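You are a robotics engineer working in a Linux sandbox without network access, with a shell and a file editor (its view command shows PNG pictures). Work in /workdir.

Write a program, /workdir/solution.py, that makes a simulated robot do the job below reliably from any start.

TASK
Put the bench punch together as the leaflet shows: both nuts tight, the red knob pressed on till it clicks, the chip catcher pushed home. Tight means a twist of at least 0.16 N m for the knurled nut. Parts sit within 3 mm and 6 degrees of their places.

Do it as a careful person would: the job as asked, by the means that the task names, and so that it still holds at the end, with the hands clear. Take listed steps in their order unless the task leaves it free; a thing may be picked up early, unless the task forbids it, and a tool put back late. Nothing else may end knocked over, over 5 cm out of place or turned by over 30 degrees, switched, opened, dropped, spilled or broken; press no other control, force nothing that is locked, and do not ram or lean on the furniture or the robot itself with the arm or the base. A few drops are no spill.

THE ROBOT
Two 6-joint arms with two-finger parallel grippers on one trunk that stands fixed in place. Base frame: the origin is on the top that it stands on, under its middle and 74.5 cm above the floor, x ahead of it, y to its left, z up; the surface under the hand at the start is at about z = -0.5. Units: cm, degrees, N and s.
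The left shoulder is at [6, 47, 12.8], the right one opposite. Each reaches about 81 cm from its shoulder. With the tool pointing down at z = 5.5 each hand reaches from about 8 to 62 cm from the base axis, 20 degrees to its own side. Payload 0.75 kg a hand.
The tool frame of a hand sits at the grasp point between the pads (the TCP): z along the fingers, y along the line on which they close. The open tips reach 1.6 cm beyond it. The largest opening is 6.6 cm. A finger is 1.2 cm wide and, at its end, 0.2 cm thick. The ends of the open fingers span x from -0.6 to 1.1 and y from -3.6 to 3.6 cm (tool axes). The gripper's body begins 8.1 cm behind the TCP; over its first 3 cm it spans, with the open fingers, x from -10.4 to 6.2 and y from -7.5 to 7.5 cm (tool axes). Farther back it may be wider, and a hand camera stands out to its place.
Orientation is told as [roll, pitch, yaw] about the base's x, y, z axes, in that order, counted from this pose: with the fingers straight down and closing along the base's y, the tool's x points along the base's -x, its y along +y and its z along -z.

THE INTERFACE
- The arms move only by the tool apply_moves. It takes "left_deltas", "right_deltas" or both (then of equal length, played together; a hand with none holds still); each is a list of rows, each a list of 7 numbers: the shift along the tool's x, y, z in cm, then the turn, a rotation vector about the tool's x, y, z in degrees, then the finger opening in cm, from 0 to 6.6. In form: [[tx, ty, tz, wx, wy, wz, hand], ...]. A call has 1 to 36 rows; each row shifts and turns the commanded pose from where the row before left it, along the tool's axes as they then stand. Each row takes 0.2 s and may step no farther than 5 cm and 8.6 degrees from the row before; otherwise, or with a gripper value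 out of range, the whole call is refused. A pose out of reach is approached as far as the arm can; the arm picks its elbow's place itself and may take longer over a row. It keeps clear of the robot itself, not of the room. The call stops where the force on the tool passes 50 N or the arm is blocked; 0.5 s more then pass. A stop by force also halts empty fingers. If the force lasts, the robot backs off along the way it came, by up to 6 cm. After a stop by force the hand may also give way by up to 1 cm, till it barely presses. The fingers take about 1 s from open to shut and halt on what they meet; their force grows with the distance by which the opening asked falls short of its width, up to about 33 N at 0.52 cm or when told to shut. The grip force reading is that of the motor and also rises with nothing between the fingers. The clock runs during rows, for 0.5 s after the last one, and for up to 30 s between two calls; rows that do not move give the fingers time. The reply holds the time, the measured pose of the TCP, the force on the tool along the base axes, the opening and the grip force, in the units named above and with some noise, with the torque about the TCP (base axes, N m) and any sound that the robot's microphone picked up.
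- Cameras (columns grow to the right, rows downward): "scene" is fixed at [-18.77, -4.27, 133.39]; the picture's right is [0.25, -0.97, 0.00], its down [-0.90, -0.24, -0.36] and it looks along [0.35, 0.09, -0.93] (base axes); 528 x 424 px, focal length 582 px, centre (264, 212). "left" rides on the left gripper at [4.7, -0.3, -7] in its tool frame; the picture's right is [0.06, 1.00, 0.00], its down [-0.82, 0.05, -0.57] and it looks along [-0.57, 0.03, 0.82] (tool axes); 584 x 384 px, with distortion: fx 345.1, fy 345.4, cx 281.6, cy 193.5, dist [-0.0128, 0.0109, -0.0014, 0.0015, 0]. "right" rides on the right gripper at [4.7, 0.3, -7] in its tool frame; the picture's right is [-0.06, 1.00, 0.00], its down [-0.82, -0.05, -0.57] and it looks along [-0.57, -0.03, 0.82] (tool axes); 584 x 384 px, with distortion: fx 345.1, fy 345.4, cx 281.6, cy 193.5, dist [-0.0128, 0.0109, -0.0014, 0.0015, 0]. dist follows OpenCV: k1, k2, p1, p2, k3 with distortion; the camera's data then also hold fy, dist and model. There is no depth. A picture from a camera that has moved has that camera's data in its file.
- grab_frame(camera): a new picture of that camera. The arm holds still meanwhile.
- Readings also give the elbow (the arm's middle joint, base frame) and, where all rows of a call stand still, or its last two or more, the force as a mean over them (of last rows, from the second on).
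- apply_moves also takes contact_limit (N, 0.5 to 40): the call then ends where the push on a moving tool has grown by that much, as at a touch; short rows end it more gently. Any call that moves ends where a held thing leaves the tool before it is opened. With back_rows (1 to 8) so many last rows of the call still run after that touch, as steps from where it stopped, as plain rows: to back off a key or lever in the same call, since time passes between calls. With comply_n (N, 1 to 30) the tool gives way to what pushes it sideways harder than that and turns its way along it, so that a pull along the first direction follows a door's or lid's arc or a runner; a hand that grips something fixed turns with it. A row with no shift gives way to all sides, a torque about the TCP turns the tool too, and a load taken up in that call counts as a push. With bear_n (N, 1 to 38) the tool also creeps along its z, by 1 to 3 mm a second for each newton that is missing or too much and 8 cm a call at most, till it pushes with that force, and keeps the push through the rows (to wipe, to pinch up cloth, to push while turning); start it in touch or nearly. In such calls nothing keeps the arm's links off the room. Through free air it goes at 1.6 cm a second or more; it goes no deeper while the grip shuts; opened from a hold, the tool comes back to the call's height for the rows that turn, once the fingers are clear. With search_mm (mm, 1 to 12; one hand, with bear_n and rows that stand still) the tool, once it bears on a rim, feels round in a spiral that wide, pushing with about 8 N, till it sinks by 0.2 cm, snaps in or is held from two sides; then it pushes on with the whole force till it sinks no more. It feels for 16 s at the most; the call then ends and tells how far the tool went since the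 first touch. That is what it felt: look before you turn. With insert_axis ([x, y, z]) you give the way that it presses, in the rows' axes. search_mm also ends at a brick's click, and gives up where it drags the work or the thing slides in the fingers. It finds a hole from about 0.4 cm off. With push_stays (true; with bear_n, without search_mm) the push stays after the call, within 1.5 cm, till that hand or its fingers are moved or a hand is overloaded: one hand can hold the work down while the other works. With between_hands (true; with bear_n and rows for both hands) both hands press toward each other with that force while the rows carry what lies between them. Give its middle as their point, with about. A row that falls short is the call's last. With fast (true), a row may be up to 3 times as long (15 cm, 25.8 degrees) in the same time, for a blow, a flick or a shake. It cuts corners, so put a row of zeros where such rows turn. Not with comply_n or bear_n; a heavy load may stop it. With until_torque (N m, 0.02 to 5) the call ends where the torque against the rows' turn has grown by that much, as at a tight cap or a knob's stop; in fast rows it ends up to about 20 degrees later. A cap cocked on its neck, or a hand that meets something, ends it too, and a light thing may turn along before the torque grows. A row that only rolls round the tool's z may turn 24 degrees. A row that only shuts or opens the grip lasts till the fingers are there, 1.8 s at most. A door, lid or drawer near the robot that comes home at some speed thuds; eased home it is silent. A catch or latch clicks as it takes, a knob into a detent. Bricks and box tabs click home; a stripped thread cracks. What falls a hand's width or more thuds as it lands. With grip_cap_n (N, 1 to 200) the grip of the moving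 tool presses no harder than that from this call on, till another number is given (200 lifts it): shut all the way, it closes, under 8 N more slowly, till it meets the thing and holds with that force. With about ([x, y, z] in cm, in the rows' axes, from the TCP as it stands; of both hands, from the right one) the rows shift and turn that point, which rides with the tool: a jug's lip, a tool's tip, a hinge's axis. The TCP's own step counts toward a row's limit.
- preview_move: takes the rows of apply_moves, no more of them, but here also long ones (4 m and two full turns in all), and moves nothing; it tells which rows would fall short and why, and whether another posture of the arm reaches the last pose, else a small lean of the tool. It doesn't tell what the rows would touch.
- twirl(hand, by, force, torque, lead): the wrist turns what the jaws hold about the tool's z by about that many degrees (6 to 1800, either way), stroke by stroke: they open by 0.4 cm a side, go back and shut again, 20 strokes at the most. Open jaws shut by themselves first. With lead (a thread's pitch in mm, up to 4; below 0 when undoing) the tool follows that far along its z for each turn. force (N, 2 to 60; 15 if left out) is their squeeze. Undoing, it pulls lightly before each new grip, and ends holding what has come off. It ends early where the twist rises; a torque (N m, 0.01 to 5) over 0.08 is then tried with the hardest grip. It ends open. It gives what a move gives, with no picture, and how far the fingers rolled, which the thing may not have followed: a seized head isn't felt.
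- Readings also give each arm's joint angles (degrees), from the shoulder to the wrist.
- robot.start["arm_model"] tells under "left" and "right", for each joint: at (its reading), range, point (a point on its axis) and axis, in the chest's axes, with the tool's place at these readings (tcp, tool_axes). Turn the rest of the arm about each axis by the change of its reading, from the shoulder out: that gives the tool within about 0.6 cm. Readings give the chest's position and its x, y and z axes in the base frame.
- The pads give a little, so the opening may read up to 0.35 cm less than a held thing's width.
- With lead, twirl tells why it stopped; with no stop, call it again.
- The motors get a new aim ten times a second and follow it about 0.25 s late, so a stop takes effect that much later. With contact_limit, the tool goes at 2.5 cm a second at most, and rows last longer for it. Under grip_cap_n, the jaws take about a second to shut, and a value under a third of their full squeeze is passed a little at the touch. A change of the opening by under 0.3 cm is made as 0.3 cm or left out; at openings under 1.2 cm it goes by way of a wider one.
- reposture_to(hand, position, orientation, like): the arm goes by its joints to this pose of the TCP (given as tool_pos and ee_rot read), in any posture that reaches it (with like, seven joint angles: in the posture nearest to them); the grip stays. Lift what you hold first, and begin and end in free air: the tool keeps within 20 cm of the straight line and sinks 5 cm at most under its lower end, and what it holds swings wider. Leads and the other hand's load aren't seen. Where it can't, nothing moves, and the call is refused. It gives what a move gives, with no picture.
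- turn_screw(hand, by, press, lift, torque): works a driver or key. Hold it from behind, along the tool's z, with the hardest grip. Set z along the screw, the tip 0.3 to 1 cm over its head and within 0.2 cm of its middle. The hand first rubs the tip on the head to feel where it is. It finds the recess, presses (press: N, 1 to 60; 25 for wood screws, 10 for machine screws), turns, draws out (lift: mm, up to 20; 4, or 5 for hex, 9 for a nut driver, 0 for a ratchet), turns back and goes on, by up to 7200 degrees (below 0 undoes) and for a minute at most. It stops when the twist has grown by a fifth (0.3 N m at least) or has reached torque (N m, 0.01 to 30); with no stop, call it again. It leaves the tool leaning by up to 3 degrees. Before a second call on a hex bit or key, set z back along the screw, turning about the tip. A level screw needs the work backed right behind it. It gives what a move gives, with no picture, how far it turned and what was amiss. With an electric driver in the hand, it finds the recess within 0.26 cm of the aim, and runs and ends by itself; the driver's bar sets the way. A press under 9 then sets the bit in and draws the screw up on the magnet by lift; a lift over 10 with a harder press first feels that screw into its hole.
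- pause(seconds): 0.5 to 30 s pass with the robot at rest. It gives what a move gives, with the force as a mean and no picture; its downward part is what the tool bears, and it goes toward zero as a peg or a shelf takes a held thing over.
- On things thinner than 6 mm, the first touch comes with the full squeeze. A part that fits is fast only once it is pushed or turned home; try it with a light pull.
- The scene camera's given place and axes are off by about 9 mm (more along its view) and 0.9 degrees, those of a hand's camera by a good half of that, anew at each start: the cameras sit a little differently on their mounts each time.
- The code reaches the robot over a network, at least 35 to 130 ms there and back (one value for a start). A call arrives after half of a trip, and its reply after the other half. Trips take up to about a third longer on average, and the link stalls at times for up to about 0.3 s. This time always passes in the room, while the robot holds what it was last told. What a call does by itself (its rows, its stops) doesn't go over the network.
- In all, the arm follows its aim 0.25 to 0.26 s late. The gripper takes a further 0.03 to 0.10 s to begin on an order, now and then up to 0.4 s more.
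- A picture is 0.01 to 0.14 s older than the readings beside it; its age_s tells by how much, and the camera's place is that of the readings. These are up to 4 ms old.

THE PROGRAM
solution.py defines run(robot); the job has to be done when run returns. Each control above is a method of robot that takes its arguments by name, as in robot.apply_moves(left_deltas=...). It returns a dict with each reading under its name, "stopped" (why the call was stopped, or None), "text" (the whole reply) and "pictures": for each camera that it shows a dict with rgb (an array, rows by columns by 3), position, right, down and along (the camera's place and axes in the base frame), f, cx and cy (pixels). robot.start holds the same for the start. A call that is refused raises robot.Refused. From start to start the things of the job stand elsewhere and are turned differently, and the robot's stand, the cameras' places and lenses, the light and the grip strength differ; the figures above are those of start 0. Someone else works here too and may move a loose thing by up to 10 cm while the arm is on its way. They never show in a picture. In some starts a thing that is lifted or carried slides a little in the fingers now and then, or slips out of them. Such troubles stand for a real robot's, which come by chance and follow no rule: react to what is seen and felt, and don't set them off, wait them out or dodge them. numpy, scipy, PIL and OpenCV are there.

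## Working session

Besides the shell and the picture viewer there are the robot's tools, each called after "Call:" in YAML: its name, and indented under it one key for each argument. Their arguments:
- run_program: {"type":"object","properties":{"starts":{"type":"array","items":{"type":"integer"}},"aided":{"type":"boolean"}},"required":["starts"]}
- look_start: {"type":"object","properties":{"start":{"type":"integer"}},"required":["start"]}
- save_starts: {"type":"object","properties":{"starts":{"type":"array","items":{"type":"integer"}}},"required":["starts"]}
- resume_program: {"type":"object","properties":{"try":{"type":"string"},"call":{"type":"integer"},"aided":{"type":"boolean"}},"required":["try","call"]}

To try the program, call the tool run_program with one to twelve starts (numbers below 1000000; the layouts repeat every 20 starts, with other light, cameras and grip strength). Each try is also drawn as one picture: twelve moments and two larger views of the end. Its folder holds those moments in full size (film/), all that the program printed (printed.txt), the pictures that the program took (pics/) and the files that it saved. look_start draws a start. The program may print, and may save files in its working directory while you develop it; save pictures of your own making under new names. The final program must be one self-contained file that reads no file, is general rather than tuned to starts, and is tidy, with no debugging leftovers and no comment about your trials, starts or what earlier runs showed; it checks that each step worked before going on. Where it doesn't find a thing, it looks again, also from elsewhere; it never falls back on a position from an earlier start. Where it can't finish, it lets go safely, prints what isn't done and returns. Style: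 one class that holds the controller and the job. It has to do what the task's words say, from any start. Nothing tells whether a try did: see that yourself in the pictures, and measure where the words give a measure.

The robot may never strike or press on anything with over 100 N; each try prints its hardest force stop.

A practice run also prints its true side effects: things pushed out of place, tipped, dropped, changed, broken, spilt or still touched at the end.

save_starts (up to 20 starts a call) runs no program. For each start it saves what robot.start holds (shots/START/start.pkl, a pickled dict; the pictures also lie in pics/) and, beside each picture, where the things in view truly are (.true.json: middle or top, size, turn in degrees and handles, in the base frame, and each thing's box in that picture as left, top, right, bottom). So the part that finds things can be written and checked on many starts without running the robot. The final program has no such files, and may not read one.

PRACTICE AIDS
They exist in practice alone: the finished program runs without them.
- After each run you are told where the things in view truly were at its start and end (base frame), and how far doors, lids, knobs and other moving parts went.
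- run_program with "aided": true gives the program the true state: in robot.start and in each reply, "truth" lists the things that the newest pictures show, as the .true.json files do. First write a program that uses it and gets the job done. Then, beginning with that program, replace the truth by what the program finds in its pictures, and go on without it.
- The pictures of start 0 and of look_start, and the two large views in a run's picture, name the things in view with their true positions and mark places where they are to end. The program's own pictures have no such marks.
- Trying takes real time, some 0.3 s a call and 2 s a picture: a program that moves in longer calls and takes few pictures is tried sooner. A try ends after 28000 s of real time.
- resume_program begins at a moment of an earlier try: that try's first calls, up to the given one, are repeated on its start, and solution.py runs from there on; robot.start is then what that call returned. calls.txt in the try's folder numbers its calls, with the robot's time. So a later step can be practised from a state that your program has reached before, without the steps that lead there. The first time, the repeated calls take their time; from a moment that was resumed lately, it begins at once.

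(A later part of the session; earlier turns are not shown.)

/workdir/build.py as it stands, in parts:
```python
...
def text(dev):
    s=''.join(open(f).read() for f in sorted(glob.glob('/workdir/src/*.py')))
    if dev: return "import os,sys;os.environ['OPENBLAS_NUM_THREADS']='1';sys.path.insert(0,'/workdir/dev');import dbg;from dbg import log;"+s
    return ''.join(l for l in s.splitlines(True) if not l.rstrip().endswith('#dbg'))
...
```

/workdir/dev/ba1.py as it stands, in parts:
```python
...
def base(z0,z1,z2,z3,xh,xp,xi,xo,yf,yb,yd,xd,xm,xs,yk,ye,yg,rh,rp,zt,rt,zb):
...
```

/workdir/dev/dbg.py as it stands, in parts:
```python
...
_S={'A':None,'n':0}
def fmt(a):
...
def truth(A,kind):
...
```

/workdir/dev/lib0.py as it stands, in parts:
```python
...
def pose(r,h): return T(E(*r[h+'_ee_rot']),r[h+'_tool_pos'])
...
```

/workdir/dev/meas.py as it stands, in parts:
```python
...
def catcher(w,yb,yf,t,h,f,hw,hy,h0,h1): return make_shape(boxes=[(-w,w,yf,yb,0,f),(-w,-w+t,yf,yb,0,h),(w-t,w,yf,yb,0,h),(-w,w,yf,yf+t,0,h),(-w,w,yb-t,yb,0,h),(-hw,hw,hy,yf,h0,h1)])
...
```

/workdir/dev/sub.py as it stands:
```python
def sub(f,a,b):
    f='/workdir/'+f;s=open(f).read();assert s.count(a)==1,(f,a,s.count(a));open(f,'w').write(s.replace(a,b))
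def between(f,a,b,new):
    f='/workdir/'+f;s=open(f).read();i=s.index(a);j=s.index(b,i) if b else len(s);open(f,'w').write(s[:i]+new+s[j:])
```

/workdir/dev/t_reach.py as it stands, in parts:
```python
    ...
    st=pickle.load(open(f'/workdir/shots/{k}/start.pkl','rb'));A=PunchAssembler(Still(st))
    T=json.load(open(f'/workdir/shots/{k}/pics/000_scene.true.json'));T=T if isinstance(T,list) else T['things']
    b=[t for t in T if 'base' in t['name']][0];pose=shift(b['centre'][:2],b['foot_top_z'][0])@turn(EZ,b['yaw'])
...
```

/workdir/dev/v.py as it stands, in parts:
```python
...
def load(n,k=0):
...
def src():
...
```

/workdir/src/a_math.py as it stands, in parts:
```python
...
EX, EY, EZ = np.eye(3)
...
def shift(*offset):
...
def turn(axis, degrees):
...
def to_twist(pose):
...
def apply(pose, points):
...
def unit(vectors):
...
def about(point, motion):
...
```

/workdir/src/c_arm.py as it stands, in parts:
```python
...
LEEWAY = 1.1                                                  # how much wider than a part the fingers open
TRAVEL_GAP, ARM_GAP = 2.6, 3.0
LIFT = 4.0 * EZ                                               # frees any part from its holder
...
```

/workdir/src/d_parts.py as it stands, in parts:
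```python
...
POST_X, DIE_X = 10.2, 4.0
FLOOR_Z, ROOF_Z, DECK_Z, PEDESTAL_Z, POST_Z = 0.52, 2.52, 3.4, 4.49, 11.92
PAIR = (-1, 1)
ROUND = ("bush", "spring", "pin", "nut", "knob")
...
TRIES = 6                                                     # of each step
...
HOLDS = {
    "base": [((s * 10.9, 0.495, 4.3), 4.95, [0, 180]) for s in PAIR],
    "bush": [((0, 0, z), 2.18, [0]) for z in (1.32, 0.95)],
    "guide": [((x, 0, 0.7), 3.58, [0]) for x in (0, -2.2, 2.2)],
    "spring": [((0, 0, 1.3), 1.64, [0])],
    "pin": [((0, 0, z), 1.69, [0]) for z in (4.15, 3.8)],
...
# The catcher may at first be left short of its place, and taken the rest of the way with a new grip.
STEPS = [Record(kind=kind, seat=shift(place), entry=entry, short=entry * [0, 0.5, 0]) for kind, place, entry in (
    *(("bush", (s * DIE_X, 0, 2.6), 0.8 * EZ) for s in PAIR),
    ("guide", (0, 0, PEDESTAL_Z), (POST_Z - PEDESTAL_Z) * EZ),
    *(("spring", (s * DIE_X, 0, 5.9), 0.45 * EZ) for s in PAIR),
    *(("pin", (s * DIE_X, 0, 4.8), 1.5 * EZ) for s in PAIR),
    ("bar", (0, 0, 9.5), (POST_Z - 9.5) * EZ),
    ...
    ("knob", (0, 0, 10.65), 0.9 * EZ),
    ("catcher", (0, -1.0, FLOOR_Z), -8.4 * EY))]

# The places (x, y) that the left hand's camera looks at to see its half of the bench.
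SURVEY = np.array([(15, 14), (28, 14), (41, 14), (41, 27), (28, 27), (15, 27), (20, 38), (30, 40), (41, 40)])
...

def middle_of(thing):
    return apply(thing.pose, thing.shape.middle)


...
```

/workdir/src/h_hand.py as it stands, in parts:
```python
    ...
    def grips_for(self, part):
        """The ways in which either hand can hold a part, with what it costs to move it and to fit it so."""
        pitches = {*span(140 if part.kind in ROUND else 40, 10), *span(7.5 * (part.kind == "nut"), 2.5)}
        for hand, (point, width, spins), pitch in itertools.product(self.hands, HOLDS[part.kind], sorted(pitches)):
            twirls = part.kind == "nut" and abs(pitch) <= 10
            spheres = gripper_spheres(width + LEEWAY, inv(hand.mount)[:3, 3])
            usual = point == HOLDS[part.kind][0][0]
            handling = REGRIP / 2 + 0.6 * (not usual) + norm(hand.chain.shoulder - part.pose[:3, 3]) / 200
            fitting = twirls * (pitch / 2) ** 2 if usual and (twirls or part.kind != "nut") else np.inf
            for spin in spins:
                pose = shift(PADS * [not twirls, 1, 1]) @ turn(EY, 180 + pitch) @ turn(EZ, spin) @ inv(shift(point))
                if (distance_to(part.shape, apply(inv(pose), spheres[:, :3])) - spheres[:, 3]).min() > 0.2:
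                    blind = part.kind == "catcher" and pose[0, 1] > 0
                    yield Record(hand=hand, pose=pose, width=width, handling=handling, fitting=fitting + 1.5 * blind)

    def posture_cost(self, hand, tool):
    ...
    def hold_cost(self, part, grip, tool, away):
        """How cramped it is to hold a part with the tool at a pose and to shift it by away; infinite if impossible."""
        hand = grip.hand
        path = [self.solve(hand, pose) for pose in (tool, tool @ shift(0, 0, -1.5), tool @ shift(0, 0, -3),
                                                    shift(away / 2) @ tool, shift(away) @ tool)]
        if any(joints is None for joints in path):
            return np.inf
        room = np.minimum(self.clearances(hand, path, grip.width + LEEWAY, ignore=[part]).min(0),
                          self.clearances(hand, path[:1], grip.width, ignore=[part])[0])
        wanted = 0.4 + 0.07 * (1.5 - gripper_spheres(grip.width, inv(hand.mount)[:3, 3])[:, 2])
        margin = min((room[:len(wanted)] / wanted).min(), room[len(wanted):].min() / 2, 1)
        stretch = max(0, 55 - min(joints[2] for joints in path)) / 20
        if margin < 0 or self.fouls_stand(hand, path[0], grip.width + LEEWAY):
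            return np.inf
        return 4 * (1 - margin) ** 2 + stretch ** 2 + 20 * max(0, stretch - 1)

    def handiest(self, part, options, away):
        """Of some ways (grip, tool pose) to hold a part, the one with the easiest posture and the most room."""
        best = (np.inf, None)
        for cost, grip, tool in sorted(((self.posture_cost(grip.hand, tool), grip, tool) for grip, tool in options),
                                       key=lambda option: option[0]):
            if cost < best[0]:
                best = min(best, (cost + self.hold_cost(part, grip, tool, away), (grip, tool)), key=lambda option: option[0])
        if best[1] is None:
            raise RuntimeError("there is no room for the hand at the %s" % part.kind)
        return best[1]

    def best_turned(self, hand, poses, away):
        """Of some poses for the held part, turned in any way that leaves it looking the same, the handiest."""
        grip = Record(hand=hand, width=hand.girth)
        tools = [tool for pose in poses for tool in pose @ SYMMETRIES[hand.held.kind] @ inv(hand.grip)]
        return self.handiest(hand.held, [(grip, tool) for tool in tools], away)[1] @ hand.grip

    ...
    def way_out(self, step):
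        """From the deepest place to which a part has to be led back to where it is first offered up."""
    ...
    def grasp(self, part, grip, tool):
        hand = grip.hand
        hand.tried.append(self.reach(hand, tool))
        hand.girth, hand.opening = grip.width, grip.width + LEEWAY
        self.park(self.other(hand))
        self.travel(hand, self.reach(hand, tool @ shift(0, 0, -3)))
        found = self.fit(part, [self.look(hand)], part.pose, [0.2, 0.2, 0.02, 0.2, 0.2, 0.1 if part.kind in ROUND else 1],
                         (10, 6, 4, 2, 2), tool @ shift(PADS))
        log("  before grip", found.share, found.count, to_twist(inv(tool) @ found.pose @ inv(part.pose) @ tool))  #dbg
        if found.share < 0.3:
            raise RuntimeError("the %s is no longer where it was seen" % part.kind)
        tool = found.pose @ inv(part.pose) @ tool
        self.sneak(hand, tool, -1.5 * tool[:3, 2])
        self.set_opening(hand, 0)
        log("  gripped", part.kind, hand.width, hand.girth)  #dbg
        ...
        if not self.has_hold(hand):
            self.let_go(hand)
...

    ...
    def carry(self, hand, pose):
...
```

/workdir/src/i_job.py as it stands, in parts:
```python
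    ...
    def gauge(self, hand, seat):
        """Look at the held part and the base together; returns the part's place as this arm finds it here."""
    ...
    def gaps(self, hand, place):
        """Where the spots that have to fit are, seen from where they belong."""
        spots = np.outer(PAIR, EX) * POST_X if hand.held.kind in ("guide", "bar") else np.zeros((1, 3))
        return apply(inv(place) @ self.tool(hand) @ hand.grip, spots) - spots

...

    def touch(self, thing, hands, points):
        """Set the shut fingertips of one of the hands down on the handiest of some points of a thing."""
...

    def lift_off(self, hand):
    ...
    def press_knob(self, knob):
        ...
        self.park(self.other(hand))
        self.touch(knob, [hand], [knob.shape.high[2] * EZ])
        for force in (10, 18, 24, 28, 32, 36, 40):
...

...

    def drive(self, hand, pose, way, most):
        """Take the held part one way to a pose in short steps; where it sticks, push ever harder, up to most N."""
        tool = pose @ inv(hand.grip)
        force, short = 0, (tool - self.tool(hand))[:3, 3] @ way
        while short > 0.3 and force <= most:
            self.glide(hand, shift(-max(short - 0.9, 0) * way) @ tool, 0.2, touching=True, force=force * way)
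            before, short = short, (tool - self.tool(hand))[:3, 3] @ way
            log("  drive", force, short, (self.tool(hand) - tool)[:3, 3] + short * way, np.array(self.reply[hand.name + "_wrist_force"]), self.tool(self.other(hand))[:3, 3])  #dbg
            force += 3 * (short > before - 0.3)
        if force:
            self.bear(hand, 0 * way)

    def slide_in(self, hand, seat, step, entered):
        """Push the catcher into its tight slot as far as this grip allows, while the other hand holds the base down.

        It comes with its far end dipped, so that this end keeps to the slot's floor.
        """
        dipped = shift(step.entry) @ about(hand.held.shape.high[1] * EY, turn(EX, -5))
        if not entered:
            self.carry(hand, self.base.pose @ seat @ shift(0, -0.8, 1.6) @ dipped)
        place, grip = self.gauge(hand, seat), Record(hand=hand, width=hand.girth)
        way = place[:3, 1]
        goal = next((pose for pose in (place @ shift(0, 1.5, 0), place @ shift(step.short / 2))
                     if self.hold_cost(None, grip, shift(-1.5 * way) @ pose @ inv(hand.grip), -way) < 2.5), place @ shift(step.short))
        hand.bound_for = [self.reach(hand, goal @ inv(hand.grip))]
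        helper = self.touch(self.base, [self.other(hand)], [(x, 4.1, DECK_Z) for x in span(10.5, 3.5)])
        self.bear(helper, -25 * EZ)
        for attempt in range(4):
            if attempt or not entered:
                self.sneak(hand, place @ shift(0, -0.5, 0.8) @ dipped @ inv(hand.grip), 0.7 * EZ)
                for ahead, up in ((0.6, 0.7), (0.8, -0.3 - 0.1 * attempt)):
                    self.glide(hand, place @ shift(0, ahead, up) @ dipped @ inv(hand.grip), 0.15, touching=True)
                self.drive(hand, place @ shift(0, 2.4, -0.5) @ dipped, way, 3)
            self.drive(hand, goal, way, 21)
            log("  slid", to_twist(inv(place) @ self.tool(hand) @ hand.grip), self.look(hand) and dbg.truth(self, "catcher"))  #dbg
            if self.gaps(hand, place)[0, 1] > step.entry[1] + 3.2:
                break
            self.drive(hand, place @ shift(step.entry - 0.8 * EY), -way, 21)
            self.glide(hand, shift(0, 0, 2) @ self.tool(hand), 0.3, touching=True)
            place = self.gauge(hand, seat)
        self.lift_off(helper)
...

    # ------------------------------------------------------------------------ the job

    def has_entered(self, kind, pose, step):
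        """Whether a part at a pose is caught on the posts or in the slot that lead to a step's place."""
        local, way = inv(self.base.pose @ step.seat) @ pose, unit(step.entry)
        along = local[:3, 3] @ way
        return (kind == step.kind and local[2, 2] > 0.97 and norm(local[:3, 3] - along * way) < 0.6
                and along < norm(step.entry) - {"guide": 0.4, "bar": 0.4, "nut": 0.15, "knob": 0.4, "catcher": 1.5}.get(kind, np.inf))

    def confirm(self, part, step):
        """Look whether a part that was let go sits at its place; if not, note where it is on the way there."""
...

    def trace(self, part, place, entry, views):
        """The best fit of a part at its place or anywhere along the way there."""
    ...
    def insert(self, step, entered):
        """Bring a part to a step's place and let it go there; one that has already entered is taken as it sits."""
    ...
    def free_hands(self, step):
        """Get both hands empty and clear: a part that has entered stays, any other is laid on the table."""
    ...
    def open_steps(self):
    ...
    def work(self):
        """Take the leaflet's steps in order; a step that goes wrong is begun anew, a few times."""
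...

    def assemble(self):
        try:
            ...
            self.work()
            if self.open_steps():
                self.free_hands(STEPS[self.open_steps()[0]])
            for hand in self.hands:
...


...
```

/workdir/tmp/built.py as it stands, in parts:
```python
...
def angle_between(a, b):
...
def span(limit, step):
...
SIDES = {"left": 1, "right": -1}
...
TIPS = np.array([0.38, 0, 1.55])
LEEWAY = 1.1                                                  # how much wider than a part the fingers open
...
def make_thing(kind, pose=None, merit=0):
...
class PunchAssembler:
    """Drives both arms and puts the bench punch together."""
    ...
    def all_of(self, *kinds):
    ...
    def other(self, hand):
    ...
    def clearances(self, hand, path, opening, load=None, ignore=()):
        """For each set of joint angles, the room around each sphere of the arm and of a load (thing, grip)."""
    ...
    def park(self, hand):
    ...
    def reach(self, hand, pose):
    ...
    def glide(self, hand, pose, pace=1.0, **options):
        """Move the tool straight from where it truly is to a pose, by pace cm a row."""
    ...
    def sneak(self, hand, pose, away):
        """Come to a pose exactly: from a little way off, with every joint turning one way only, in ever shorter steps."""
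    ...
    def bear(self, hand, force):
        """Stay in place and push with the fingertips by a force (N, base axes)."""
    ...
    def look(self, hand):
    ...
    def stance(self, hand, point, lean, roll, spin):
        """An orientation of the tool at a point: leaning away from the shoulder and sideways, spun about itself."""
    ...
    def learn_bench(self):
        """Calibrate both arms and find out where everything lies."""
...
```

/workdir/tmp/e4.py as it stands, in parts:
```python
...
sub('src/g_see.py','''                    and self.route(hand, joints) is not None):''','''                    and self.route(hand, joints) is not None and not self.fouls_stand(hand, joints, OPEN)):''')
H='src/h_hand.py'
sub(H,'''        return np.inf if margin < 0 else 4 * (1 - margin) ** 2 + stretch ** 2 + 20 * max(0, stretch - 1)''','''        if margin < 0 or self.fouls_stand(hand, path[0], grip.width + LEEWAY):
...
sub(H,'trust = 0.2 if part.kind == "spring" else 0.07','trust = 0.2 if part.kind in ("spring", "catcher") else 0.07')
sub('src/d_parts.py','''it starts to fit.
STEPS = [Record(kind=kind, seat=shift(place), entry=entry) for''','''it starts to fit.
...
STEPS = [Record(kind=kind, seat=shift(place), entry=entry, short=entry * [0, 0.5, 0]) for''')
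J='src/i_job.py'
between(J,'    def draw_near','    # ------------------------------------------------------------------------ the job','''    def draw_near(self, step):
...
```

```bash
cd /workdir && cat > tmp/e.py <<'E'
import sys;sys.path.insert(0,'/workdir/dev')
from sub import *
sub('src/d_parts.py','short=entry * [0, 0.5, 0])','short=entry * [0, 0.4, 0])')
sub('src/d_parts.py','("catcher", (0, -1.0, FLOOR_Z), -8.4 * EY))]','("catcher", (0, -2.3, FLOOR_Z + 0.1), -7.1 * EY))]')
sub('src/d_parts.py','''def middle_of(thing):''','''def mating_spots(kind):
    """The spots of a part, in its own frame, that have to meet a post, a hole or the slot."""
    return np.outer(PAIR, EX) * POST_X if kind in ("guide", "bar") else np.zeros((1, 3))


def middle_of(thing):''')
f='src/i_job.py'
sub(f,'''        spots = np.outer(PAIR, EX) * POST_X if hand.held.kind in ("guide", "bar") else np.zeros((1, 3))
''','''        spots = mating_spots(hand.held.kind)
''')
between(f,'    def drive(self','    # ------------------------------------------------------------------------ the job','''    def drive(self, hand, pose, way, most):
        """Take the held part one way to a pose in short steps; where it sticks, push ever harder, up to most N.

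        Near the pose the push grows only once more. It also ends where the base gives way under the other hand.
        """
        tool, braced = pose @ inv(hand.grip), self.tool(self.other(hand))
        force, short = 0, (tool - self.tool(hand))[:3, 3] @ way
        while short > 0.3 and force <= most and norm((self.tool(self.other(hand)) - braced)[:3, 3]) < 0.2:
            self.glide(hand, shift(-max(short - 0.9, 0) * way) @ tool, 0.2, touching=True, force=force * way)
            before, short = short, (tool - self.tool(hand))[:3, 3] @ way
            log("  drive", force, short, (self.tool(hand) - tool)[:3, 3] + short * way, np.array(self.reply[hand.name + "_wrist_force"]), (self.tool(self.other(hand)) - braced)[:3, 3])  #dbg
            if short < 1.2:
                most = min(most, force + 3)
            force += 3 * (short > before - 0.3)
        if force:
            self.bear(hand, 0 * way)

    def slide_in(self, hand, seat, step, entered):
        """Push the catcher into its tight slot as far as this grip allows, while the other hand holds the base down.

        It comes with its far end dipped, so that this end keeps to the slot's floor.
        """
        dipped = shift(step.entry) @ about(hand.held.shape.high[1] * EY, turn(EX, -5))
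        if not entered:
            self.carry(hand, self.base.pose @ seat @ shift(0, -0.8, 1.5) @ dipped)
        place, grip = self.gauge(hand, seat), Record(hand=hand, width=hand.girth)
        way = place[:3, 1]
        short = next((share for share in (0, 0.5)
                      if self.hold_cost(None, grip, place @ shift(share * step.short) @ inv(hand.grip), -way) < 2.5), 1)
        goal = place @ shift(short * step.short if short else 0.7 * EY)
        hand.bound_for = [self.reach(hand, goal @ inv(hand.grip))]
        helper = self.touch(self.base, self.other(hand), [(x, 4.1, DECK_Z) for x in span(10.5, 1.75)])
        log("  helper", short, apply(inv(self.base.pose) @ self.tool(helper), TIPS))  #dbg
        self.bear(helper, -30 * EZ)
        for attempt in range(4):
            if attempt or not entered:
                self.sneak(hand, place @ shift(0, -0.5, 0.7) @ dipped @ inv(hand.grip), 0.7 * EZ)
                for ahead, up in ((0.6, 0.6), (0.8, -0.4 - 0.1 * attempt)):
                    self.glide(hand, place @ shift(0, ahead, up) @ dipped @ inv(hand.grip), 0.15, touching=True)
                self.drive(hand, place @ shift(0, 2.4, -0.6) @ dipped, way, 3)
            self.drive(hand, goal, way, 18)
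            log("  slid", to_twist(inv(place) @ self.tool(hand) @ hand.grip), self.look(hand) and dbg.truth(self, "catcher"))  #dbg
            if self.gaps(hand, place)[0, 1] > step.entry[1] + 2.6:
                return self.lift_off(helper)
            self.drive(hand, place @ shift(step.entry - 0.8 * EY), -way, 18)
            if self.has_entered("catcher", self.tool(hand) @ hand.grip, step):
                break
            self.glide(hand, shift(0, 0, 2) @ self.tool(hand), 0.3, touching=True)
            place = self.gauge(hand, seat)
        self.lift_off(helper)
        raise RuntimeError("the catcher would not go in")

''')
between(f,'    def has_entered','    def confirm','''    def has_entered(self, kind, pose, step):
        """Whether a part at a pose is caught on the posts or in the slot that lead to a step's place."""
        local, way = inv(self.base.pose @ step.seat) @ pose, unit(step.entry)
        depth = norm(step.entry) - (apply(local, mating_spots(kind)) @ way).max()
        return (kind == step.kind and local[2, 2] > 0.97 and depth > CAUGHT_AT.get(kind, np.inf)
                and norm(np.cross(local[:3, 3], way)) < (0.7 if kind in ROUND else 2.0))

''')
sub('src/d_parts.py','''# The places (x, y) that''','''# How deep a part has to be on its posts or in its slot to stay there when it is let go.
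CAUGHT_AT = {"guide": 0.4, "bar": 0.4, "nut": 0.15, "knob": 0.4, "catcher": 0.7}

# The places (x, y) that''')
between(f,'    def touch(self','        hand.tried.append','''    def touch(self, thing, hand, points):
        """Set the shut fingertips down on one of some points of a thing, as near its middle as is handy."""
        options = [(Record(hand=hand, width=0, fitting=(point[0] / 5.5) ** 2),
                    shift(spot + 0.6 * EZ) @ self.stance(hand, spot, *angles) @ shift(-TIPS))
                   for point, spot in zip(points, apply(thing.pose, points))
                   for angles in itertools.product(range(-14, 36, 7), span(24, 12), span(150, 30))]
        _, tool = self.handiest(None, options, 2 * EZ)
''')
sub(f,'self.touch(knob, [hand], [','self.touch(knob, hand, [')
between(f,'    def assemble(self)','        if self.open_steps():\n            print','''    def wind_up(self):
        """Leave both hands empty and clear of the work."""
        for _ in range(TRIES):
            try:
                if self.open_steps():
                    self.free_hands(STEPS[self.open_steps()[0]])
                for hand in self.hands:
                    self.park(hand)
                return
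            except self.troubles as trouble:
                log("WIND UP", dbg.trace())  #dbg
                self.cause = self.cause or trouble

    def assemble(self):
        try:
            self.learn_bench()
            self.home = self.base.pose
            self.work()
        except self.troubles as trouble:
            log("GAVE UP", dbg.trace())  #dbg
            self.cause = trouble
        self.wind_up()
''')
f='src/h_hand.py'
sub(f,'usual = point == HOLDS[part.kind][0][0]','usual = point == HOLDS[part.kind][0][0] or part is self.base')
sub(f,'sorted(((self.posture_cost(grip.hand, tool), grip, tool) for grip, tool in options),\n                                       key=lambda option: option[0]):','sorted(((grip.fitting + self.posture_cost(grip.hand, tool), grip, tool)\n                                        for grip, tool in options), key=lambda option: option[0]):')
sub(f,'grip = Record(hand=hand, width=hand.girth)\n        tools','grip = Record(hand=hand, width=hand.girth, fitting=0)\n        tools')
s=open('/workdir/src/a_math.py').read()
open('/workdir/src/a_math.py','w').write('''"""Puts the bench punch together with two soft-jointed arms and their hand cameras.

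The robot first learns the errors of its cameras and joints by looking at the punch's base from many sides, and finds
all parts by fitting their edges to its pictures. It then follows the leaflet: bushes, guide block, springs, cutter
pins, press bar, nuts, knob, chip catcher. Each part is looked at before it is taken, in the hand, and at its place;
a step that goes wrong is begun anew. Lengths are in cm, angles in degrees, forces in N.
"""
'''+s)
E
python3 tmp/e.py && python3 build.py dev x_cat
```

```text
1846 lines
```

```bash
cd /workdir/dev && cat t_plan.py; cat fake.py | head -60
```

```text
from v import *
import dbg,time
G=src();globals().update(G)
for k in map(int,sys.argv[1:]):
    A,V,C=replay('011_start%d'%k,G);dbg.restore(A,pickle.load(open(f'/workdir/tmp/all{k}.pkl','rb')))
    for t in A.all_of(*ROUND):
        t.step=None
        if t.kind=='knob' and t.merit<27: A.forget(t)
    for h in A.hands: h.read=np.array([12*SIDES[h.name],-22,105,0,90,0.]);h.tried=[]
    print('start',k)
    for n,step in enumerate(STEPS):
        L=A.lying(step.kind)
        if not L: continue
        part=min(L,key=lambda t:-t.pose[2,2]);m=A.plan(part,step)
        if m is None: print('   NONE',step.kind,part.pose[:3,3],angle_between(part.pose[:3,2],EZ))
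        part.step=n;part.pose=A.base.pose@step.seat
"""kinematic stand-in robot for catching plain bugs; pictures are stale"""
from v import *
class Fake:
    Refused=ValueError
    def __init__(s,k,G):
        s.G=G;s.start=pickle.load(open(f'/workdir/shots/{k}/start.pkl','rb'));s.r=dict(s.start);s.P={h:pose(s.r,h) for h in('left','right')}
        s.M={h:np.linalg.inv(s.P[h])@camT(s.r['pictures'][h]) for h in s.P};s.t=0
    def apply_moves(s,**kw):
        for h in s.P:
            for row in kw.get(h+'_deltas',[]):
                assert np.linalg.norm(row[:3])<=5 and np.linalg.norm(row[3:6])<=8.6 and 0<=row[6]<=6.6,row
                s.P[h]=s.P[h]@s.G['from_twist'](row[:6]);s.r[h+'_width']=row[6];s.t+=.2
            c=s.G['make_chain'](s.start,h);q=s.G['inverse'](c,s.P[h])*c.signs
            s.r[h+'_tool_pos']=s.P[h][:3,3];s.r[h+'_ee_rot']=Rot.from_matrix(s.P[h][:3,:3]@R0).as_euler('xyz',degrees=True);s.r[h+'_joint angles']=np.insert(q,2,0)
        s.t+=.5;s.r.update(time=s.t,stopped=None,text='',pictures={});return dict(s.r)
    def grab_frame(s,camera):
        p=dict(s.start['pictures'][camera]);C=s.P[camera]@s.M[camera]
        p.update(right=C[:3,0],down=C[:3,1],along=C[:3,2],position=C[:3,3],rgb=p['rgb']*0+100)
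        return dict(pictures={camera:p},text='',stopped=None)
```

```bash
cd /workdir && cat > tmp/e.py <<'E'
import sys;sys.path.insert(0,'/workdir/dev')
from sub import *
between('src/h_hand.py','        room = np.minimum(self.clearances(hand, path, grip.width + LEEWAY','        wanted = 0.4','''        room = self.clearances(hand, path[:1], grip.width, ignore=[part])[0]
        if room.min() > 0:
            room = np.minimum(room, self.clearances(hand, path, grip.width + LEEWAY, ignore=[part]).min(0))
''')
sub('src/i_job.py','span(10.5, 1.75)','span(10.5, 3.5)')
E
python3 tmp/e.py; cd dev; python3 -c "
import json;print([ {k:v for k,v in t.items() if k!='box'} for t in json.load(open('/workdir/shots/0/pics/000_scene.true.json')) if 'base' in t['name'] or 'leaf' in t['name']])" 2>&1 | cut -c1-700; grep leaflet ../runs/026_start0/log.txt
cat > t_help.py <<'E'
from v import *
import dbg,json,time
G=src();globals().update(G);dbg._S['echo']=True
class R(Still):
    def preview_move(s,**k): return dict(text='')
for k in map(int,sys.argv[1:]):
    A=PunchAssembler(R(pickle.load(open(f'/workdir/shots/{k}/start.pkl','rb'))))
    T=json.load(open(f'/workdir/shots/{k}/pics/000_scene.true.json'));T=T if isinstance(T,list) else T['things']
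    b=[t for t in T if 'base' in t['name']][0]
    A.base.pose=shift(b['centre'][:2],A.table)@turn(EZ,b['yaw'])
    for n in (2,5,6,7,8,9,10):
        t=make_thing(STEPS[n].kind,A.base.pose@STEPS[n].seat);t.step=n;A.things.append(t)
    for h in A.hands: h.read=np.array([12*SIDES[h.name],-22,105,0,90,0.])
    c=A.all_of('catcher')[0];step=STEPS[11];c.pose=A.base.pose@shift(step.short)@step.seat
    try: g,tool=A.handiest(c,[(g,c.pose@inv(g.pose)) for g in A.grips_for(c)],A.way_out(step))
    except RuntimeError: print(k,'NO GRIP');continue
    hand=g.hand;hand.grip=g.pose;hand.width=g.width;c.pose=None;place=A.base.pose@step.seat
    hand.read=A.reach(hand,place@shift(0,-7.9,1.5)@inv(g.pose))
    short = next((share for share in (0, 0.5) if A.hold_cost(None, g, place @ shift(share * step.short) @ inv(hand.grip), -place[:3,1]) < 2.5), 1)
    hand.bound_for=[A.reach(hand,place @ shift(short * step.short if short else 0.7 * EY)@inv(g.pose))]
    A.set_opening=A.travel=A.glide=lambda *a,**k:0;out=[];A.sneak=lambda h,t,a:out.append(t);t0=time.time()
    try: A.touch(A.base,A.other(hand),[(x, 4.1, DECK_Z) for x in span(10.5, 3.5)]);r=(apply(inv(A.base.pose)@out[0],TIPS)[0],angle_between(out[0][:3,2],-EZ))
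    except RuntimeError: r='NONE'
    print(k,b['centre'][:2],b['yaw'],hand.name,'lean %d'%angle_between(tool[:3,2],-EZ),'blind',g.fitting,'short',short,dbg.fmt(np.array(r)) if r!='NONE' else r,'%.1fs'%(time.time()-t0))
E
python3 t_help.py $(seq 0 19)
```

```text
Traceback (most recent call last):
  File "<string>", line 2, in <module>
    import json;print([ {k:v for k,v in t.items() if k!='box'} for t in json.load(open('/workdir/shots/0/pics/000_scene.true.json')) if 'base' in t['name'] or 'leaf' in t['name']])
                                                                                                                                                  ~^^^^^^^^
TypeError: string indices must be integers, not 'str'
  13    31    5 leaflet 0.98 55.51 [53.03 16.92 -0.02]
  44    85    9 leaflet 0.99 115.36 [52.98 17.00 -0.07]
0 [31.2, 5.2] 178.0 left lean 10 blind 0.0 short 0 [7.00 36.23] 4.2s
1 [26.3, 1.4] -33.0 right lean 9 blind 0.0 short 0 [-7.00 36.75] 4.4s
2 [28.4, 2.4] -77.0 right lean 10 blind 0.0 short 0 [-7.00 27.57] 3.8s
3 [30.8, -0.8] -15.0 right lean 9 blind 0.0 short 0 [-7.00 36.75] 4.4s
4 [26.2, -4.3] 159.0 left lean 10 blind 0.0 short 0 [7.00 31.47] 4.6s
5 [23.1, -2.7] -176.0 left lean 9 blind 0.0 short 0 [7.00 36.75] 4.8s
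6 [33.1, -3.2] -32.0 right lean 9 blind 0.0 short 0 [-7.00 36.75] 3.7s
7 [29.4, 2.9] -177.0 left lean 10 blind 0.0 short 0 [7.00 36.75] 4.7s
8 [22.8, -3.9] 36.0 right lean 9 blind 0.0 short 0 [7.00 36.23] 4.7s
9 [33.1, -1.0] -180.0 left lean 9 blind 0.0 short 0 [7.00 36.75] 4.5s
10 [31.6, -4.4] -15.0 right lean 9 blind 0.0 short 0 [-7.00 36.75] 4.0s
11 [25.1, 3.7] -178.0 left lean 10 blind 0.0 short 0 [7.00 36.23] 4.7s
12 [28.9, -7.0] -137.0 left lean 9 blind 0.0 short 0 [7.00 36.23] 4.6s
13 [27.7, -5.5] 92.0 right lean 9 blind 0.0 short 0 [7.00 36.75] 3.5s
14 [29.5, -5.0] 8.0 right lean 9 blind 0.0 short 0 [-7.00 36.23] 4.1s
15 [28.5, 3.1] 178.0 left lean 10 blind 0.0 short 0 [7.00 36.23] 4.5s
16 [26.9, -5.8] 15.0 right lean 9 blind 0.0 short 0 [7.00 31.47] 4.1s
17 [26.0, -9.0] -8.0 right lean 9 blind 0.0 short 0 [-7.00 36.75] 3.8s
18 [28.0, -8.3] -20.0 right lean 9 blind 0.0 short 0 [-7.00 36.75] 3.6s
19 [31.7, 3.6] 154.0 left lean 10 blind 0.0 short 0 [7.00 27.57] 4.1s
```

```bash
cd /workdir && cat > tmp/e.py <<'E'
import sys;sys.path.insert(0,'/workdir/dev')
from sub import *
sub('src/i_job.py','range(-14, 36, 7), span(24, 12), span(150, 30)','range(-7, 29, 7), span(12, 12), span(160, 20)')
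sub('src/c_arm.py','TRAVEL_GAP, ARM_GAP = 2.6, 3.0','TRAVEL_GAP, ARM_GAP = 2.6, 1.6')
E
python3 tmp/e.py; cd dev; python3 t_help.py $(seq 0 19) | cut -d' ' -f1,5,11-; cd ..; python3 build.py dev x_cat
```

```text
0 left 0 [7.00 30.27] 3.1s
1 right 0 [-7.00 30.27] 3.3s
2 right 0 [-10.50 13.87] 3.9s
3 right 0 [-7.00 21.00] 3.0s
4 left 0 [7.00 24.05] 2.9s
5 left 0 [7.00 30.27] 3.0s
6 right 0 [-7.00 30.27] 2.5s
7 left 0 [7.00 30.27] 3.0s
8 right 0 [7.00 24.05] 3.0s
9 left 0 [7.00 28.00] 3.1s
10 right 0 [-7.00 21.00] 2.7s
11 left 0 [7.00 30.27] 3.2s
12 left 0 [7.00 18.36] 3.0s
13 right 0 [7.00 24.05] 2.4s
14 right 0 [-7.00 30.27] 3.0s
15 left 0 [7.00 30.27] 3.0s
16 right 0 [-7.00 30.27] 3.0s
17 right 0 [-7.00 30.27] 2.7s
18 right 0 [-7.00 21.00] 2.4s
19 left 0 [7.00 24.05] 2.9s
1847 lines
```

Call:
run_program:
  starts: [0,2,13,19,27,29,23,31]
  aided: true

```text
start 0: the program ran to its end; ended at 396 s after 185 calls; force stops 0; side effects: none; picture: runs/027_start0/film.png
truly, at the start (base frame, cm): bench punch base middle [31.2, 5.2, 5.4], turned 178.0 degrees; chip catcher middle [26.9, 46.1, 1.2], turned -37.0 degrees; guide block middle [45.5, 35.6, 2.2], turned -88.0 degrees; press bar middle [37.9, 35.2, 2.3], turned -88.0 degrees; die bush middle [22.0, -19.5, 1.1], turned -13.0 degrees; punch spring middle [41.4, -25.4, 1.5], turned -176.0 degrees; cutter pin middle [24.7, -24.1, 2.6], turned -132.0 degrees; die bush middle [35.0, -19.0, 1.2], turned 79.0 degrees; punch spring middle [43.8, -9.1, 0.7], turned 133.0 degrees; cutter pin middle [40.6, -20.7, 2.6], turned 80.0 degrees; knurled nut middle [22.7, -9.1, 0.2], turned -113.0 degrees; knurled nut middle [32.1, -11.3, 0.6], turned 56.0 degrees; palm knob middle [26.6, 29.7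, 1.6], turned 29.0 degrees; punch parts board middle [35.2, -20.6, 1.3], turned -92.0 degrees; punch bar board middle [35.7, 35.1, 0.4], turned -88.0 degrees; punch leaflet middle [62.3, 17.1, 12.7], turned -92.0 degrees
truly, at the end (base frame, cm): bench punch base middle [30.8, 6.3, 5.4], turned -177.0 degrees; chip catcher middle [10.8, 10.4, 0.4], turned -89.0 degrees; guide block middle [45.5, 35.5, 2.2], turned -88.0 degrees; press bar middle [37.9, 35.2, 2.3], turned -88.0 degrees; die bush middle [22.0, -19.5, 1.1], turned -13.0 degrees; punch spring middle [41.4, -25.4, 1.5], turned -176.0 degrees; cutter pin middle [24.7, -24.1, 2.6], turned -132.0 degrees; die bush middle [35.0, -19.0, 1.2], turned 79.0 degrees; punch spring middle [43.8, -9.1, 0.7], turned 133.0 degrees; cutter pin middle [40.6, -20.7, 2.6], turned 80.0 degrees; knurled nut middle [22.7, -9.1, 0.2], turned -113.0 degrees; knurled nut middle [32.1, -11.3, 0.6], turned 56.0 degrees; palm knob middle [26.5, 29.6, 1.6], turned 27.0 degrees; punch bar board middle [35.7, 35.1, 0.4], turned -88.0 degrees; punch parts board middle [35.2, -20.6, 1.3], turned -92.0 degrees
Stopped, as the fingers missed the catcher. Not fitted: catcher.

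start 2: the program ran to its end; ended at 265 s after 122 calls; force stops 0; side effects: none; picture: runs/027_start2/film.png
truly, at the start (base frame, cm): bench punch base middle [28.4, 2.4, 5.8], turned -77.0 degrees; chip catcher middle [25.2, 33.8, 1.5], turned 97.0 degrees; guide block middle [43.2, 41.3, 2.3], turned -89.0 degrees; press bar middle [32.6, 34.7, 2.3], turned -83.0 degrees; die bush middle [41.1, -15.3, 1.5], turned 71.0 degrees; punch spring middle [21.2, -14.4, 1.8], turned -4.0 degrees; cutter pin middle [20.6, -17.6, 3.0], turned 96.0 degrees; die bush middle [36.7, -10.5, 0.7], turned 65.0 degrees; punch spring middle [24.5, -25.6, 1.8], turned -54.0 degrees; cutter pin middle [38.0, -22.8, 3.0], turned 158.0 degrees; knurled nut middle [26.9, -12.9, 1.1], turned 77.0 degrees; knurled nut middle [17.8, -28.9, 0.9], turned -32.0 degrees; palm knob middle [25.8, 24.4, 2.0], turned 176.0 degrees; punch bar board middle [34.1, 31.5, 0.7], turned -83.0 degrees; punch parts board middle [32.5, -22.5, 1.6], turned -94.0 degrees; punch leaflet middle [60.3, 1.2, 13.1], turned -91.0 degrees
truly, at the end (base frame, cm): bench punch base middle [28.9, 2.8, 5.8], turned -80.0 degrees; chip catcher middle [26.5, 2.2, 1.4], turned -79.0 degrees; guide block middle [43.2, 41.3, 2.3], turned -89.0 degrees; press bar middle [32.6, 34.7, 2.3], turned -83.0 degrees; die bush middle [41.1, -15.3, 1.5], turned 71.0 degrees; punch spring middle [21.2, -14.4, 1.8], turned -4.0 degrees; cutter pin middle [20.6, -17.6, 3.0], turned 96.0 degrees; die bush middle [36.7, -10.5, 0.7], turned 65.0 degrees; punch spring middle [24.5, -25.6, 1.8], turned -54.0 degrees; cutter pin middle [38.0, -22.8, 3.0], turned 158.0 degrees; knurled nut middle [26.9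, -12.9, 1.1], turned 77.0 degrees; knurled nut middle [17.8, -28.9, 0.9], turned -32.0 degrees; palm knob middle [25.8, 24.4, 2.0], turned 176.0 degrees; punch bar board middle [34.1, 31.5, 0.7], turned -83.0 degrees; punch parts board middle [32.5, -22.5, 1.6], turned -94.0 degrees
The bench punch is together.

start 13: the program ran to its end; ended at 472 s after 214 calls; force stops 0; side effects: none; picture: runs/027_start13/film.png
truly, at the start (base frame, cm): bench punch base middle [27.7, -5.5, 5.8], turned 92.0 degrees; chip catcher middle [19.3, 28.9, 1.5], turned 172.0 degrees; guide block middle [37.9, 35.2, 2.1], turned -94.0 degrees; press bar middle [30.9, 24.4, 2.6], turned -81.0 degrees; die bush middle [43.7, -22.2, 1.4], turned -175.0 degrees; punch spring middle [43.4, -30.6, 1.8], turned -48.0 degrees; cutter pin middle [29.8, -33.5, 2.9], turned 151.0 degrees; die bush middle [28.2, -38.5, 1.4], turned -81.0 degrees; punch spring middle [23.3, -29.1, 1.8], turned -6.0 degrees; cutter pin middle [37.2, -22.9, 2.9], turned -47.0 degrees; knurled nut middle [28.8, -29.2, 1.3], turned -34.0 degrees; knurled nut middle [41.8, -37.4, 1.3], turned -73.0 degrees; palm knob middle [22.1, 19.0, 1.9], turned -159.0 degrees; punch parts board middle [36.5, -30.2, 1.6], turned -83.0 degrees; punch bar board middle [28.7, 24.1, 0.7], turned -81.0 degrees; punch leaflet middle [59.7, -4.2, 13.0], turned -84.0 degrees
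truly, at the end (base frame, cm): bench punch base middle [27.2, -5.5, 5.8], turned 91.0 degrees; chip catcher middle [29.5, -5.4, 1.4], turned 91.0 degrees; guide block middle [37.9, 35.2, 2.1], turned -94.0 degrees; press bar middle [30.9, 24.4, 2.6], turned -81.0 degrees; die bush middle [43.7, -22.2, 1.4], turned -175.0 degrees; punch spring middle [43.4, -30.6, 1.8], turned -48.0 degrees; cutter pin middle [29.8, -33.5, 2.9], turned 151.0 degrees; die bush middle [28.2, -38.5, 1.4], turned -81.0 degrees; punch spring middle [23.3, -29.1, 1.8], turned -6.0 degrees; cutter pin middle [37.2, -22.9, 2.9], turned -47.0 degrees; knurled nut middle [28.8, -29.2, 1.3], turned -34.0 degrees; knurled nut middle [41.8, -37.4, 1.3], turned -73.0 degrees; palm knob middle [22.1, 19.0, 1.9], turned -159.0 degrees; punch parts board middle [36.5, -30.2, 1.6], turned -83.0 degrees; punch bar board middle [28.7, 24.1, 0.7], turned -81.0 degrees
The bench punch is together.

start 19: the program ran to its end; ended at 339 s after 157 calls; force stops 0; side effects: none; picture: runs/027_start19/film.png
truly, at the start (base frame, cm): bench punch base middle [31.7, 3.6, 5.3], turned 154.0 degrees; chip catcher middle [28.0, 41.5, 1.0], turned 113.0 degrees; guide block middle [47.9, 41.0, 1.8], turned 72.0 degrees; press bar middle [38.4, 33.5, 2.2], turned -95.0 degrees; die bush middle [27.3, -22.3, 1.0], turned 151.0 degrees; punch spring middle [32.1, -11.7, 1.3], turned -54.0 degrees; cutter pin middle [38.6, -27.1, 2.5], turned -104.0 degrees; die bush middle [32.3, -23.2, 1.0], turned 172.0 degrees; punch spring middle [42.0, -11.4, 1.3], turned -129.0 degrees; cutter pin middle [41.9, -17.7, 2.5], turned 92.0 degrees; knurled nut middle [23.3, -9.7, 0.8], turned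 41.0 degrees; knurled nut middle [19.8, -20.0, 0.8], turned -65.0 degrees; punch parts board middle [32.5, -18.5, 1.1], turned -96.0 degrees; punch bar board middle [36.2, 33.7, 0.2], turned -95.0 degrees; punch leaflet middle [60.6, 0.7, 12.6], turned -93.0 degrees
truly, at the end (base frame, cm): bench punch base middle [29.7, 1.7, 5.3], turned 147.0 degrees; chip catcher middle [33.6, 7.6, 0.9], turned 146.0 degrees; guide block middle [47.9, 41.0, 1.8], turned 72.0 degrees; press bar middle [38.4, 33.5, 2.2], turned -95.0 degrees; die bush middle [27.3, -22.3, 1.0], turned 151.0 degrees; punch spring middle [32.1, -11.7, 1.3], turned -54.0 degrees; cutter pin middle [38.6, -27.1, 2.5], turned -104.0 degrees; die bush middle [32.3, -23.2, 1.0], turned 172.0 degrees; punch spring middle [42.0, -11.4, 1.3], turned -129.0 degrees; cutter pin middle [41.9, -17.7, 2.5], turned 92.0 degrees; knurled nut middle [23.3, -9.7, 0.8], turned 41.0 degrees; knurled nut middle [19.8, -20.0, 0.8], turned -65.0 degrees; punch bar board middle [36.2, 33.7, 0.2], turned -95.0 degrees; punch parts board middle [32.5, -18.5, 1.1], turned -96.0 degrees
Stopped, as no clear way for the right arm. Not fitted: catcher.

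start 27: the program ran to its end; ended at 293 s after 139 calls; force stops 0; side effects: none; picture: runs/027_start27/film.png
truly, at the start (base frame, cm): bench punch base middle [29.4, 2.9, 5.3], turned -177.0 degrees; chip catcher middle [20.5, 38.1, 1.1], turned -122.0 degrees; guide block middle [41.4, 30.7, 2.1], turned -89.0 degrees; press bar middle [33.8, 30.6, 2.2], turned -89.0 degrees; die bush middle [23.8, -26.4, 1.0], turned 137.0 degrees; punch spring middle [21.1, -18.5, 1.4], turned -30.0 degrees; cutter pin middle [36.1, -19.6, 2.5], turned 167.0 degrees; die bush middle [34.9, -24.9, 1.0], turned 172.0 degrees; punch spring middle [36.9, -28.7, 1.4], turned 153.0 degrees; cutter pin middle [42.5, -26.5, 2.5], turned 79.0 degrees; knurled nut middle [25.3, -14.6, 0.9], turned -120.0 degrees; knurled nut middle [36.7, -14.1, 0.9], turned 77.0 degrees; palm knob middle [21.9, 20.5, 1.5], turned 65.0 degrees; punch parts board middle [34.5, -21.7, 1.2], turned -88.0 degrees; punch bar board middle [31.6, 30.6, 0.3], turned -89.0 degrees; punch leaflet middle [58.9, 9.8, 12.6], turned -85.0 degrees
truly, at the end (base frame, cm): bench punch base middle [29.4, 2.9, 5.3], turned -177.0 degrees; chip catcher middle [29.3, 5.1, 0.9], turned -177.0 degrees; guide block middle [41.4, 30.7, 2.1], turned -89.0 degrees; press bar middle [33.8, 30.6, 2.2], turned -89.0 degrees; die bush middle [23.8, -26.4, 1.0], turned 137.0 degrees; punch spring middle [21.1, -18.5, 1.4], turned -30.0 degrees; die bush middle [34.9, -24.9, 1.0], turned 172.0 degrees; knurled nut middle [25.3, -14.6, 0.9], turned -120.0 degrees; knurled nut middle [36.7, -14.1, 0.9], turned 77.0 degrees; palm knob middle [21.9, 20.5, 1.5], turned 65.0 degrees; punch bar board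 middle [31.6, 30.6, 0.3], turned -89.0 degrees; punch parts board middle [34.5, -21.7, 1.2], turned -88.0 degrees
The bench punch is together.

start 29: the program ran to its end; ended at 267 s after 125 calls; force stops 0; side effects: pp base is still touched; picture: runs/027_start29/film.png
truly, at the start (base frame, cm): bench punch base middle [33.1, -1.0, 5.0], turned -180.0 degrees; chip catcher middle [23.9, 27.3, 0.8], turned 91.0 degrees; guide block middle [42.0, 26.5, 1.8], turned -88.0 degrees; press bar middle [34.4, 26.2, 1.9], turned -88.0 degrees; die bush middle [25.0, -34.7, 0.7], turned -153.0 degrees; punch spring middle [30.4, -16.0, -0.1], turned -179.0 degrees; cutter pin middle [29.5, -22.8, 2.2], turned -9.0 degrees; die bush middle [35.0, -19.3, 0.7], turned 87.0 degrees; punch spring middle [38.0, -26.2, 1.1], turned 137.0 degrees; cutter pin middle [39.9, -10.7, 1.4], turned 49.0 degrees; knurled nut middle [19.9, -21.8, 0.1], turned -25.0 degrees; knurled nut middle [21.5, -28.0, 0.6], turned 82.0 degrees; palm knob middle [21.4, 13.9, 1.2], turned -8.0 degrees; punch parts board middle [34.5, -26.3, 0.9], turned -88.0 degrees; punch bar board middle [32.2, 26.1, 0.0], turned -88.0 degrees; punch leaflet middle [59.2, -2.6, 12.3], turned -86.0 degrees
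truly, at the end (base frame, cm): bench punch base middle [33.1, 1.4, 6.3], turned -180.0 degrees; chip catcher middle [33.1, 2.0, 1.4], turned -180.0 degrees; guide block middle [42.0, 26.5, 1.8], turned -88.0 degrees; press bar middle [34.4, 26.2, 1.9], turned -88.0 degrees; die bush middle [25.0, -34.7, 0.7], turned -153.0 degrees; punch spring middle [30.4, -16.0, -0.1], turned -179.0 degrees; cutter pin middle [29.5, -22.8, 2.2], turned -9.0 degrees; die bush middle [35.0, -19.3, 0.7], turned 87.0 degrees; punch spring middle [38.0, -26.2, 1.1], turned 137.0 degrees; cutter pin middle [39.9, -10.7, 1.4], turned 49.0 degrees; knurled nut middle [19.9, -21.8, 0.1], turned -25.0 degrees; knurled nut middle [21.5, -28.0, 0.6], turned 82.0 degrees; palm knob middle [21.4, 13.9, 1.2], turned -8.0 degrees; punch leaflet middle [59.2, -2.6, 12.3], turned -86.0 degrees; punch parts board middle [34.5, -26.3, 0.9], turned -88.0 degrees; punch bar board middle [32.2, 26.1, 0.0], turned -88.0 degrees
The bench punch is together.
EXC

start 23: the program ran to its end; ended at 600 s after 280 calls; force stops 0; side effects: none; picture: runs/027_start23/film.png
truly, at the start (base frame, cm): bench punch base middle [30.8, -0.8, 5.1], turned -15.0 degrees; chip catcher middle [26.0, 31.4, 0.8], turned 39.0 degrees; guide block middle [48.6, 29.2, 0.7], turned -124.0 degrees; press bar middle [36.1, 24.5, 2.0], turned -92.0 degrees; die bush middle [24.0, -35.7, 0.8], turned 128.0 degrees; punch spring middle [37.5, -20.4, 1.1], turned -145.0 degrees; die bush middle [32.7, -23.1, 0.8], turned -25.0 degrees; punch spring middle [36.3, -29.0, 1.1], turned 148.0 degrees; cutter pin middle [23.5, -20.7, 2.3], turned 88.0 degrees; knurled nut middle [20.0, -26.2, 0.6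], turned 142.0 degrees; knurled nut middle [18.0, -34.8, 0.3], turned 52.0 degrees; palm knob middle [22.6, 14.3, 1.3], turned -18.0 degrees; punch parts board middle [32.3, -28.4, 0.9], turned -91.0 degrees; punch bar board middle [33.9, 24.6, 0.0], turned -92.0 degrees; punch leaflet middle [57.9, -4.5, 12.4], turned -91.0 degrees
truly, at the end (base frame, cm): bench punch base middle [29.8, -1.0, 5.1], turned -23.0 degrees; chip catcher middle [28.1, -4.9, 0.7], turned -24.0 degrees; guide block middle [48.6, 29.2, 0.7], turned -124.0 degrees; press bar middle [36.1, 24.5, 2.0], turned -92.0 degrees; die bush middle [24.0, -35.7, 0.8], turned 128.0 degrees; punch spring middle [37.5, -20.4, 1.1], turned -145.0 degrees; cutter pin middle [41.4, -34.4, 2.3], turned 114.0 degrees; die bush middle [32.7, -23.1, 0.8], turned -25.0 degrees; punch spring middle [36.3, -29.0, 1.1], turned 148.0 degrees; cutter pin middle [13.3, -24.1, -0.3], turned 175.0 degrees; knurled nut middle [20.0, -26.2, 0.6], turned 142.0 degrees; knurled nut middle [18.0, -34.8, 0.3], turned 52.0 degrees; palm knob middle [22.6, 14.3, 1.3], turned -18.0 degrees; punch parts board middle [32.3, -28.4, 0.9], turned -91.0 degrees; punch bar board middle [33.9, 24.6, 0.0], turned -92.0 degrees
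Stopped, as the catcher does not sit right. Not fitted: catcher.

start 31: the program ran to its end; ended at 774 s after 425 calls; force stops 0; side effects: none; picture: runs/027_start31/film.png
truly, at the start (base frame, cm): bench punch base middle [25.1, 3.7, 5.0], turned -178.0 degrees; chip catcher middle [15.3, 30.4, 0.7], turned 13.0 degrees; guide block middle [34.0, 23.5, 1.7], turned -92.0 degrees; press bar middle [26.4, 23.7, 1.9], turned -92.0 degrees; die bush middle [16.3, -20.4, 0.7], turned -171.0 degrees; punch spring middle [25.8, -24.3, 1.0], turned -133.0 degrees; cutter pin middle [34.0, -27.1, 2.2], turned 101.0 degrees; die bush middle [16.6, -35.8, 0.7], turned 3.0 degrees; punch spring middle [10.0, -33.6, -0.2], turned 91.0 degrees; cutter pin middle [33.4, -22.3, 2.2], turned 162.0 degrees; knurled nut middle [11.2, -27.3, 0.1], turned -106.0 degrees; knurled nut middle [27.2, -19.8, 0.5], turned -21.0 degrees; palm knob middle [20.0, 19.7, 1.2], turned 144.0 degrees; punch leaflet middle [51.1, -5.1, 12.3], turned -89.0 degrees; punch bar board middle [24.2, 23.8, -0.1], turned -92.0 degrees; punch parts board middle [25.5, -27.9, 0.8], turned -89.0 degrees
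truly, at the end (base frame, cm): bench punch base middle [25.1, 3.2, 5.0], turned -179.0 degrees; chip catcher middle [25.1, 5.6, 0.6], turned -177.0 degrees; guide block middle [34.0, 21.3, 1.7], turned -88.0 degrees; press bar middle [14.1, -5.6, 0.1], turned -45.0 degrees; die bush middle [16.3, -20.4, 0.7], turned -171.0 degrees; punch spring middle [25.8, -24.3, 1.0], turned -133.0 degrees; cutter pin middle [34.0, -27.1, 2.2], turned 101.0 degrees; die bush middle [16.6, -35.8, 0.7], turned 3.0 degrees; punch spring middle [10.0, -33.6, -0.2], turned 91.0 degrees; cutter pin middle [33.4, -22.3, 2.2], turned 162.0 degrees; knurled nut middle [11.2, -27.3, 0.1], turned -106.0 degrees; knurled nut middle [8.7, -11.9, -0.3], turned 24.0 degrees; palm knob middle [20.3, 16.5, 1.2], turned 149.0 degrees; punch parts board middle [25.5, -27.9, 0.8], turned -89.0 degrees; punch bar board middle [24.2, 20.9, -0.1], turned -88.0 degrees
The bench punch is together.
```

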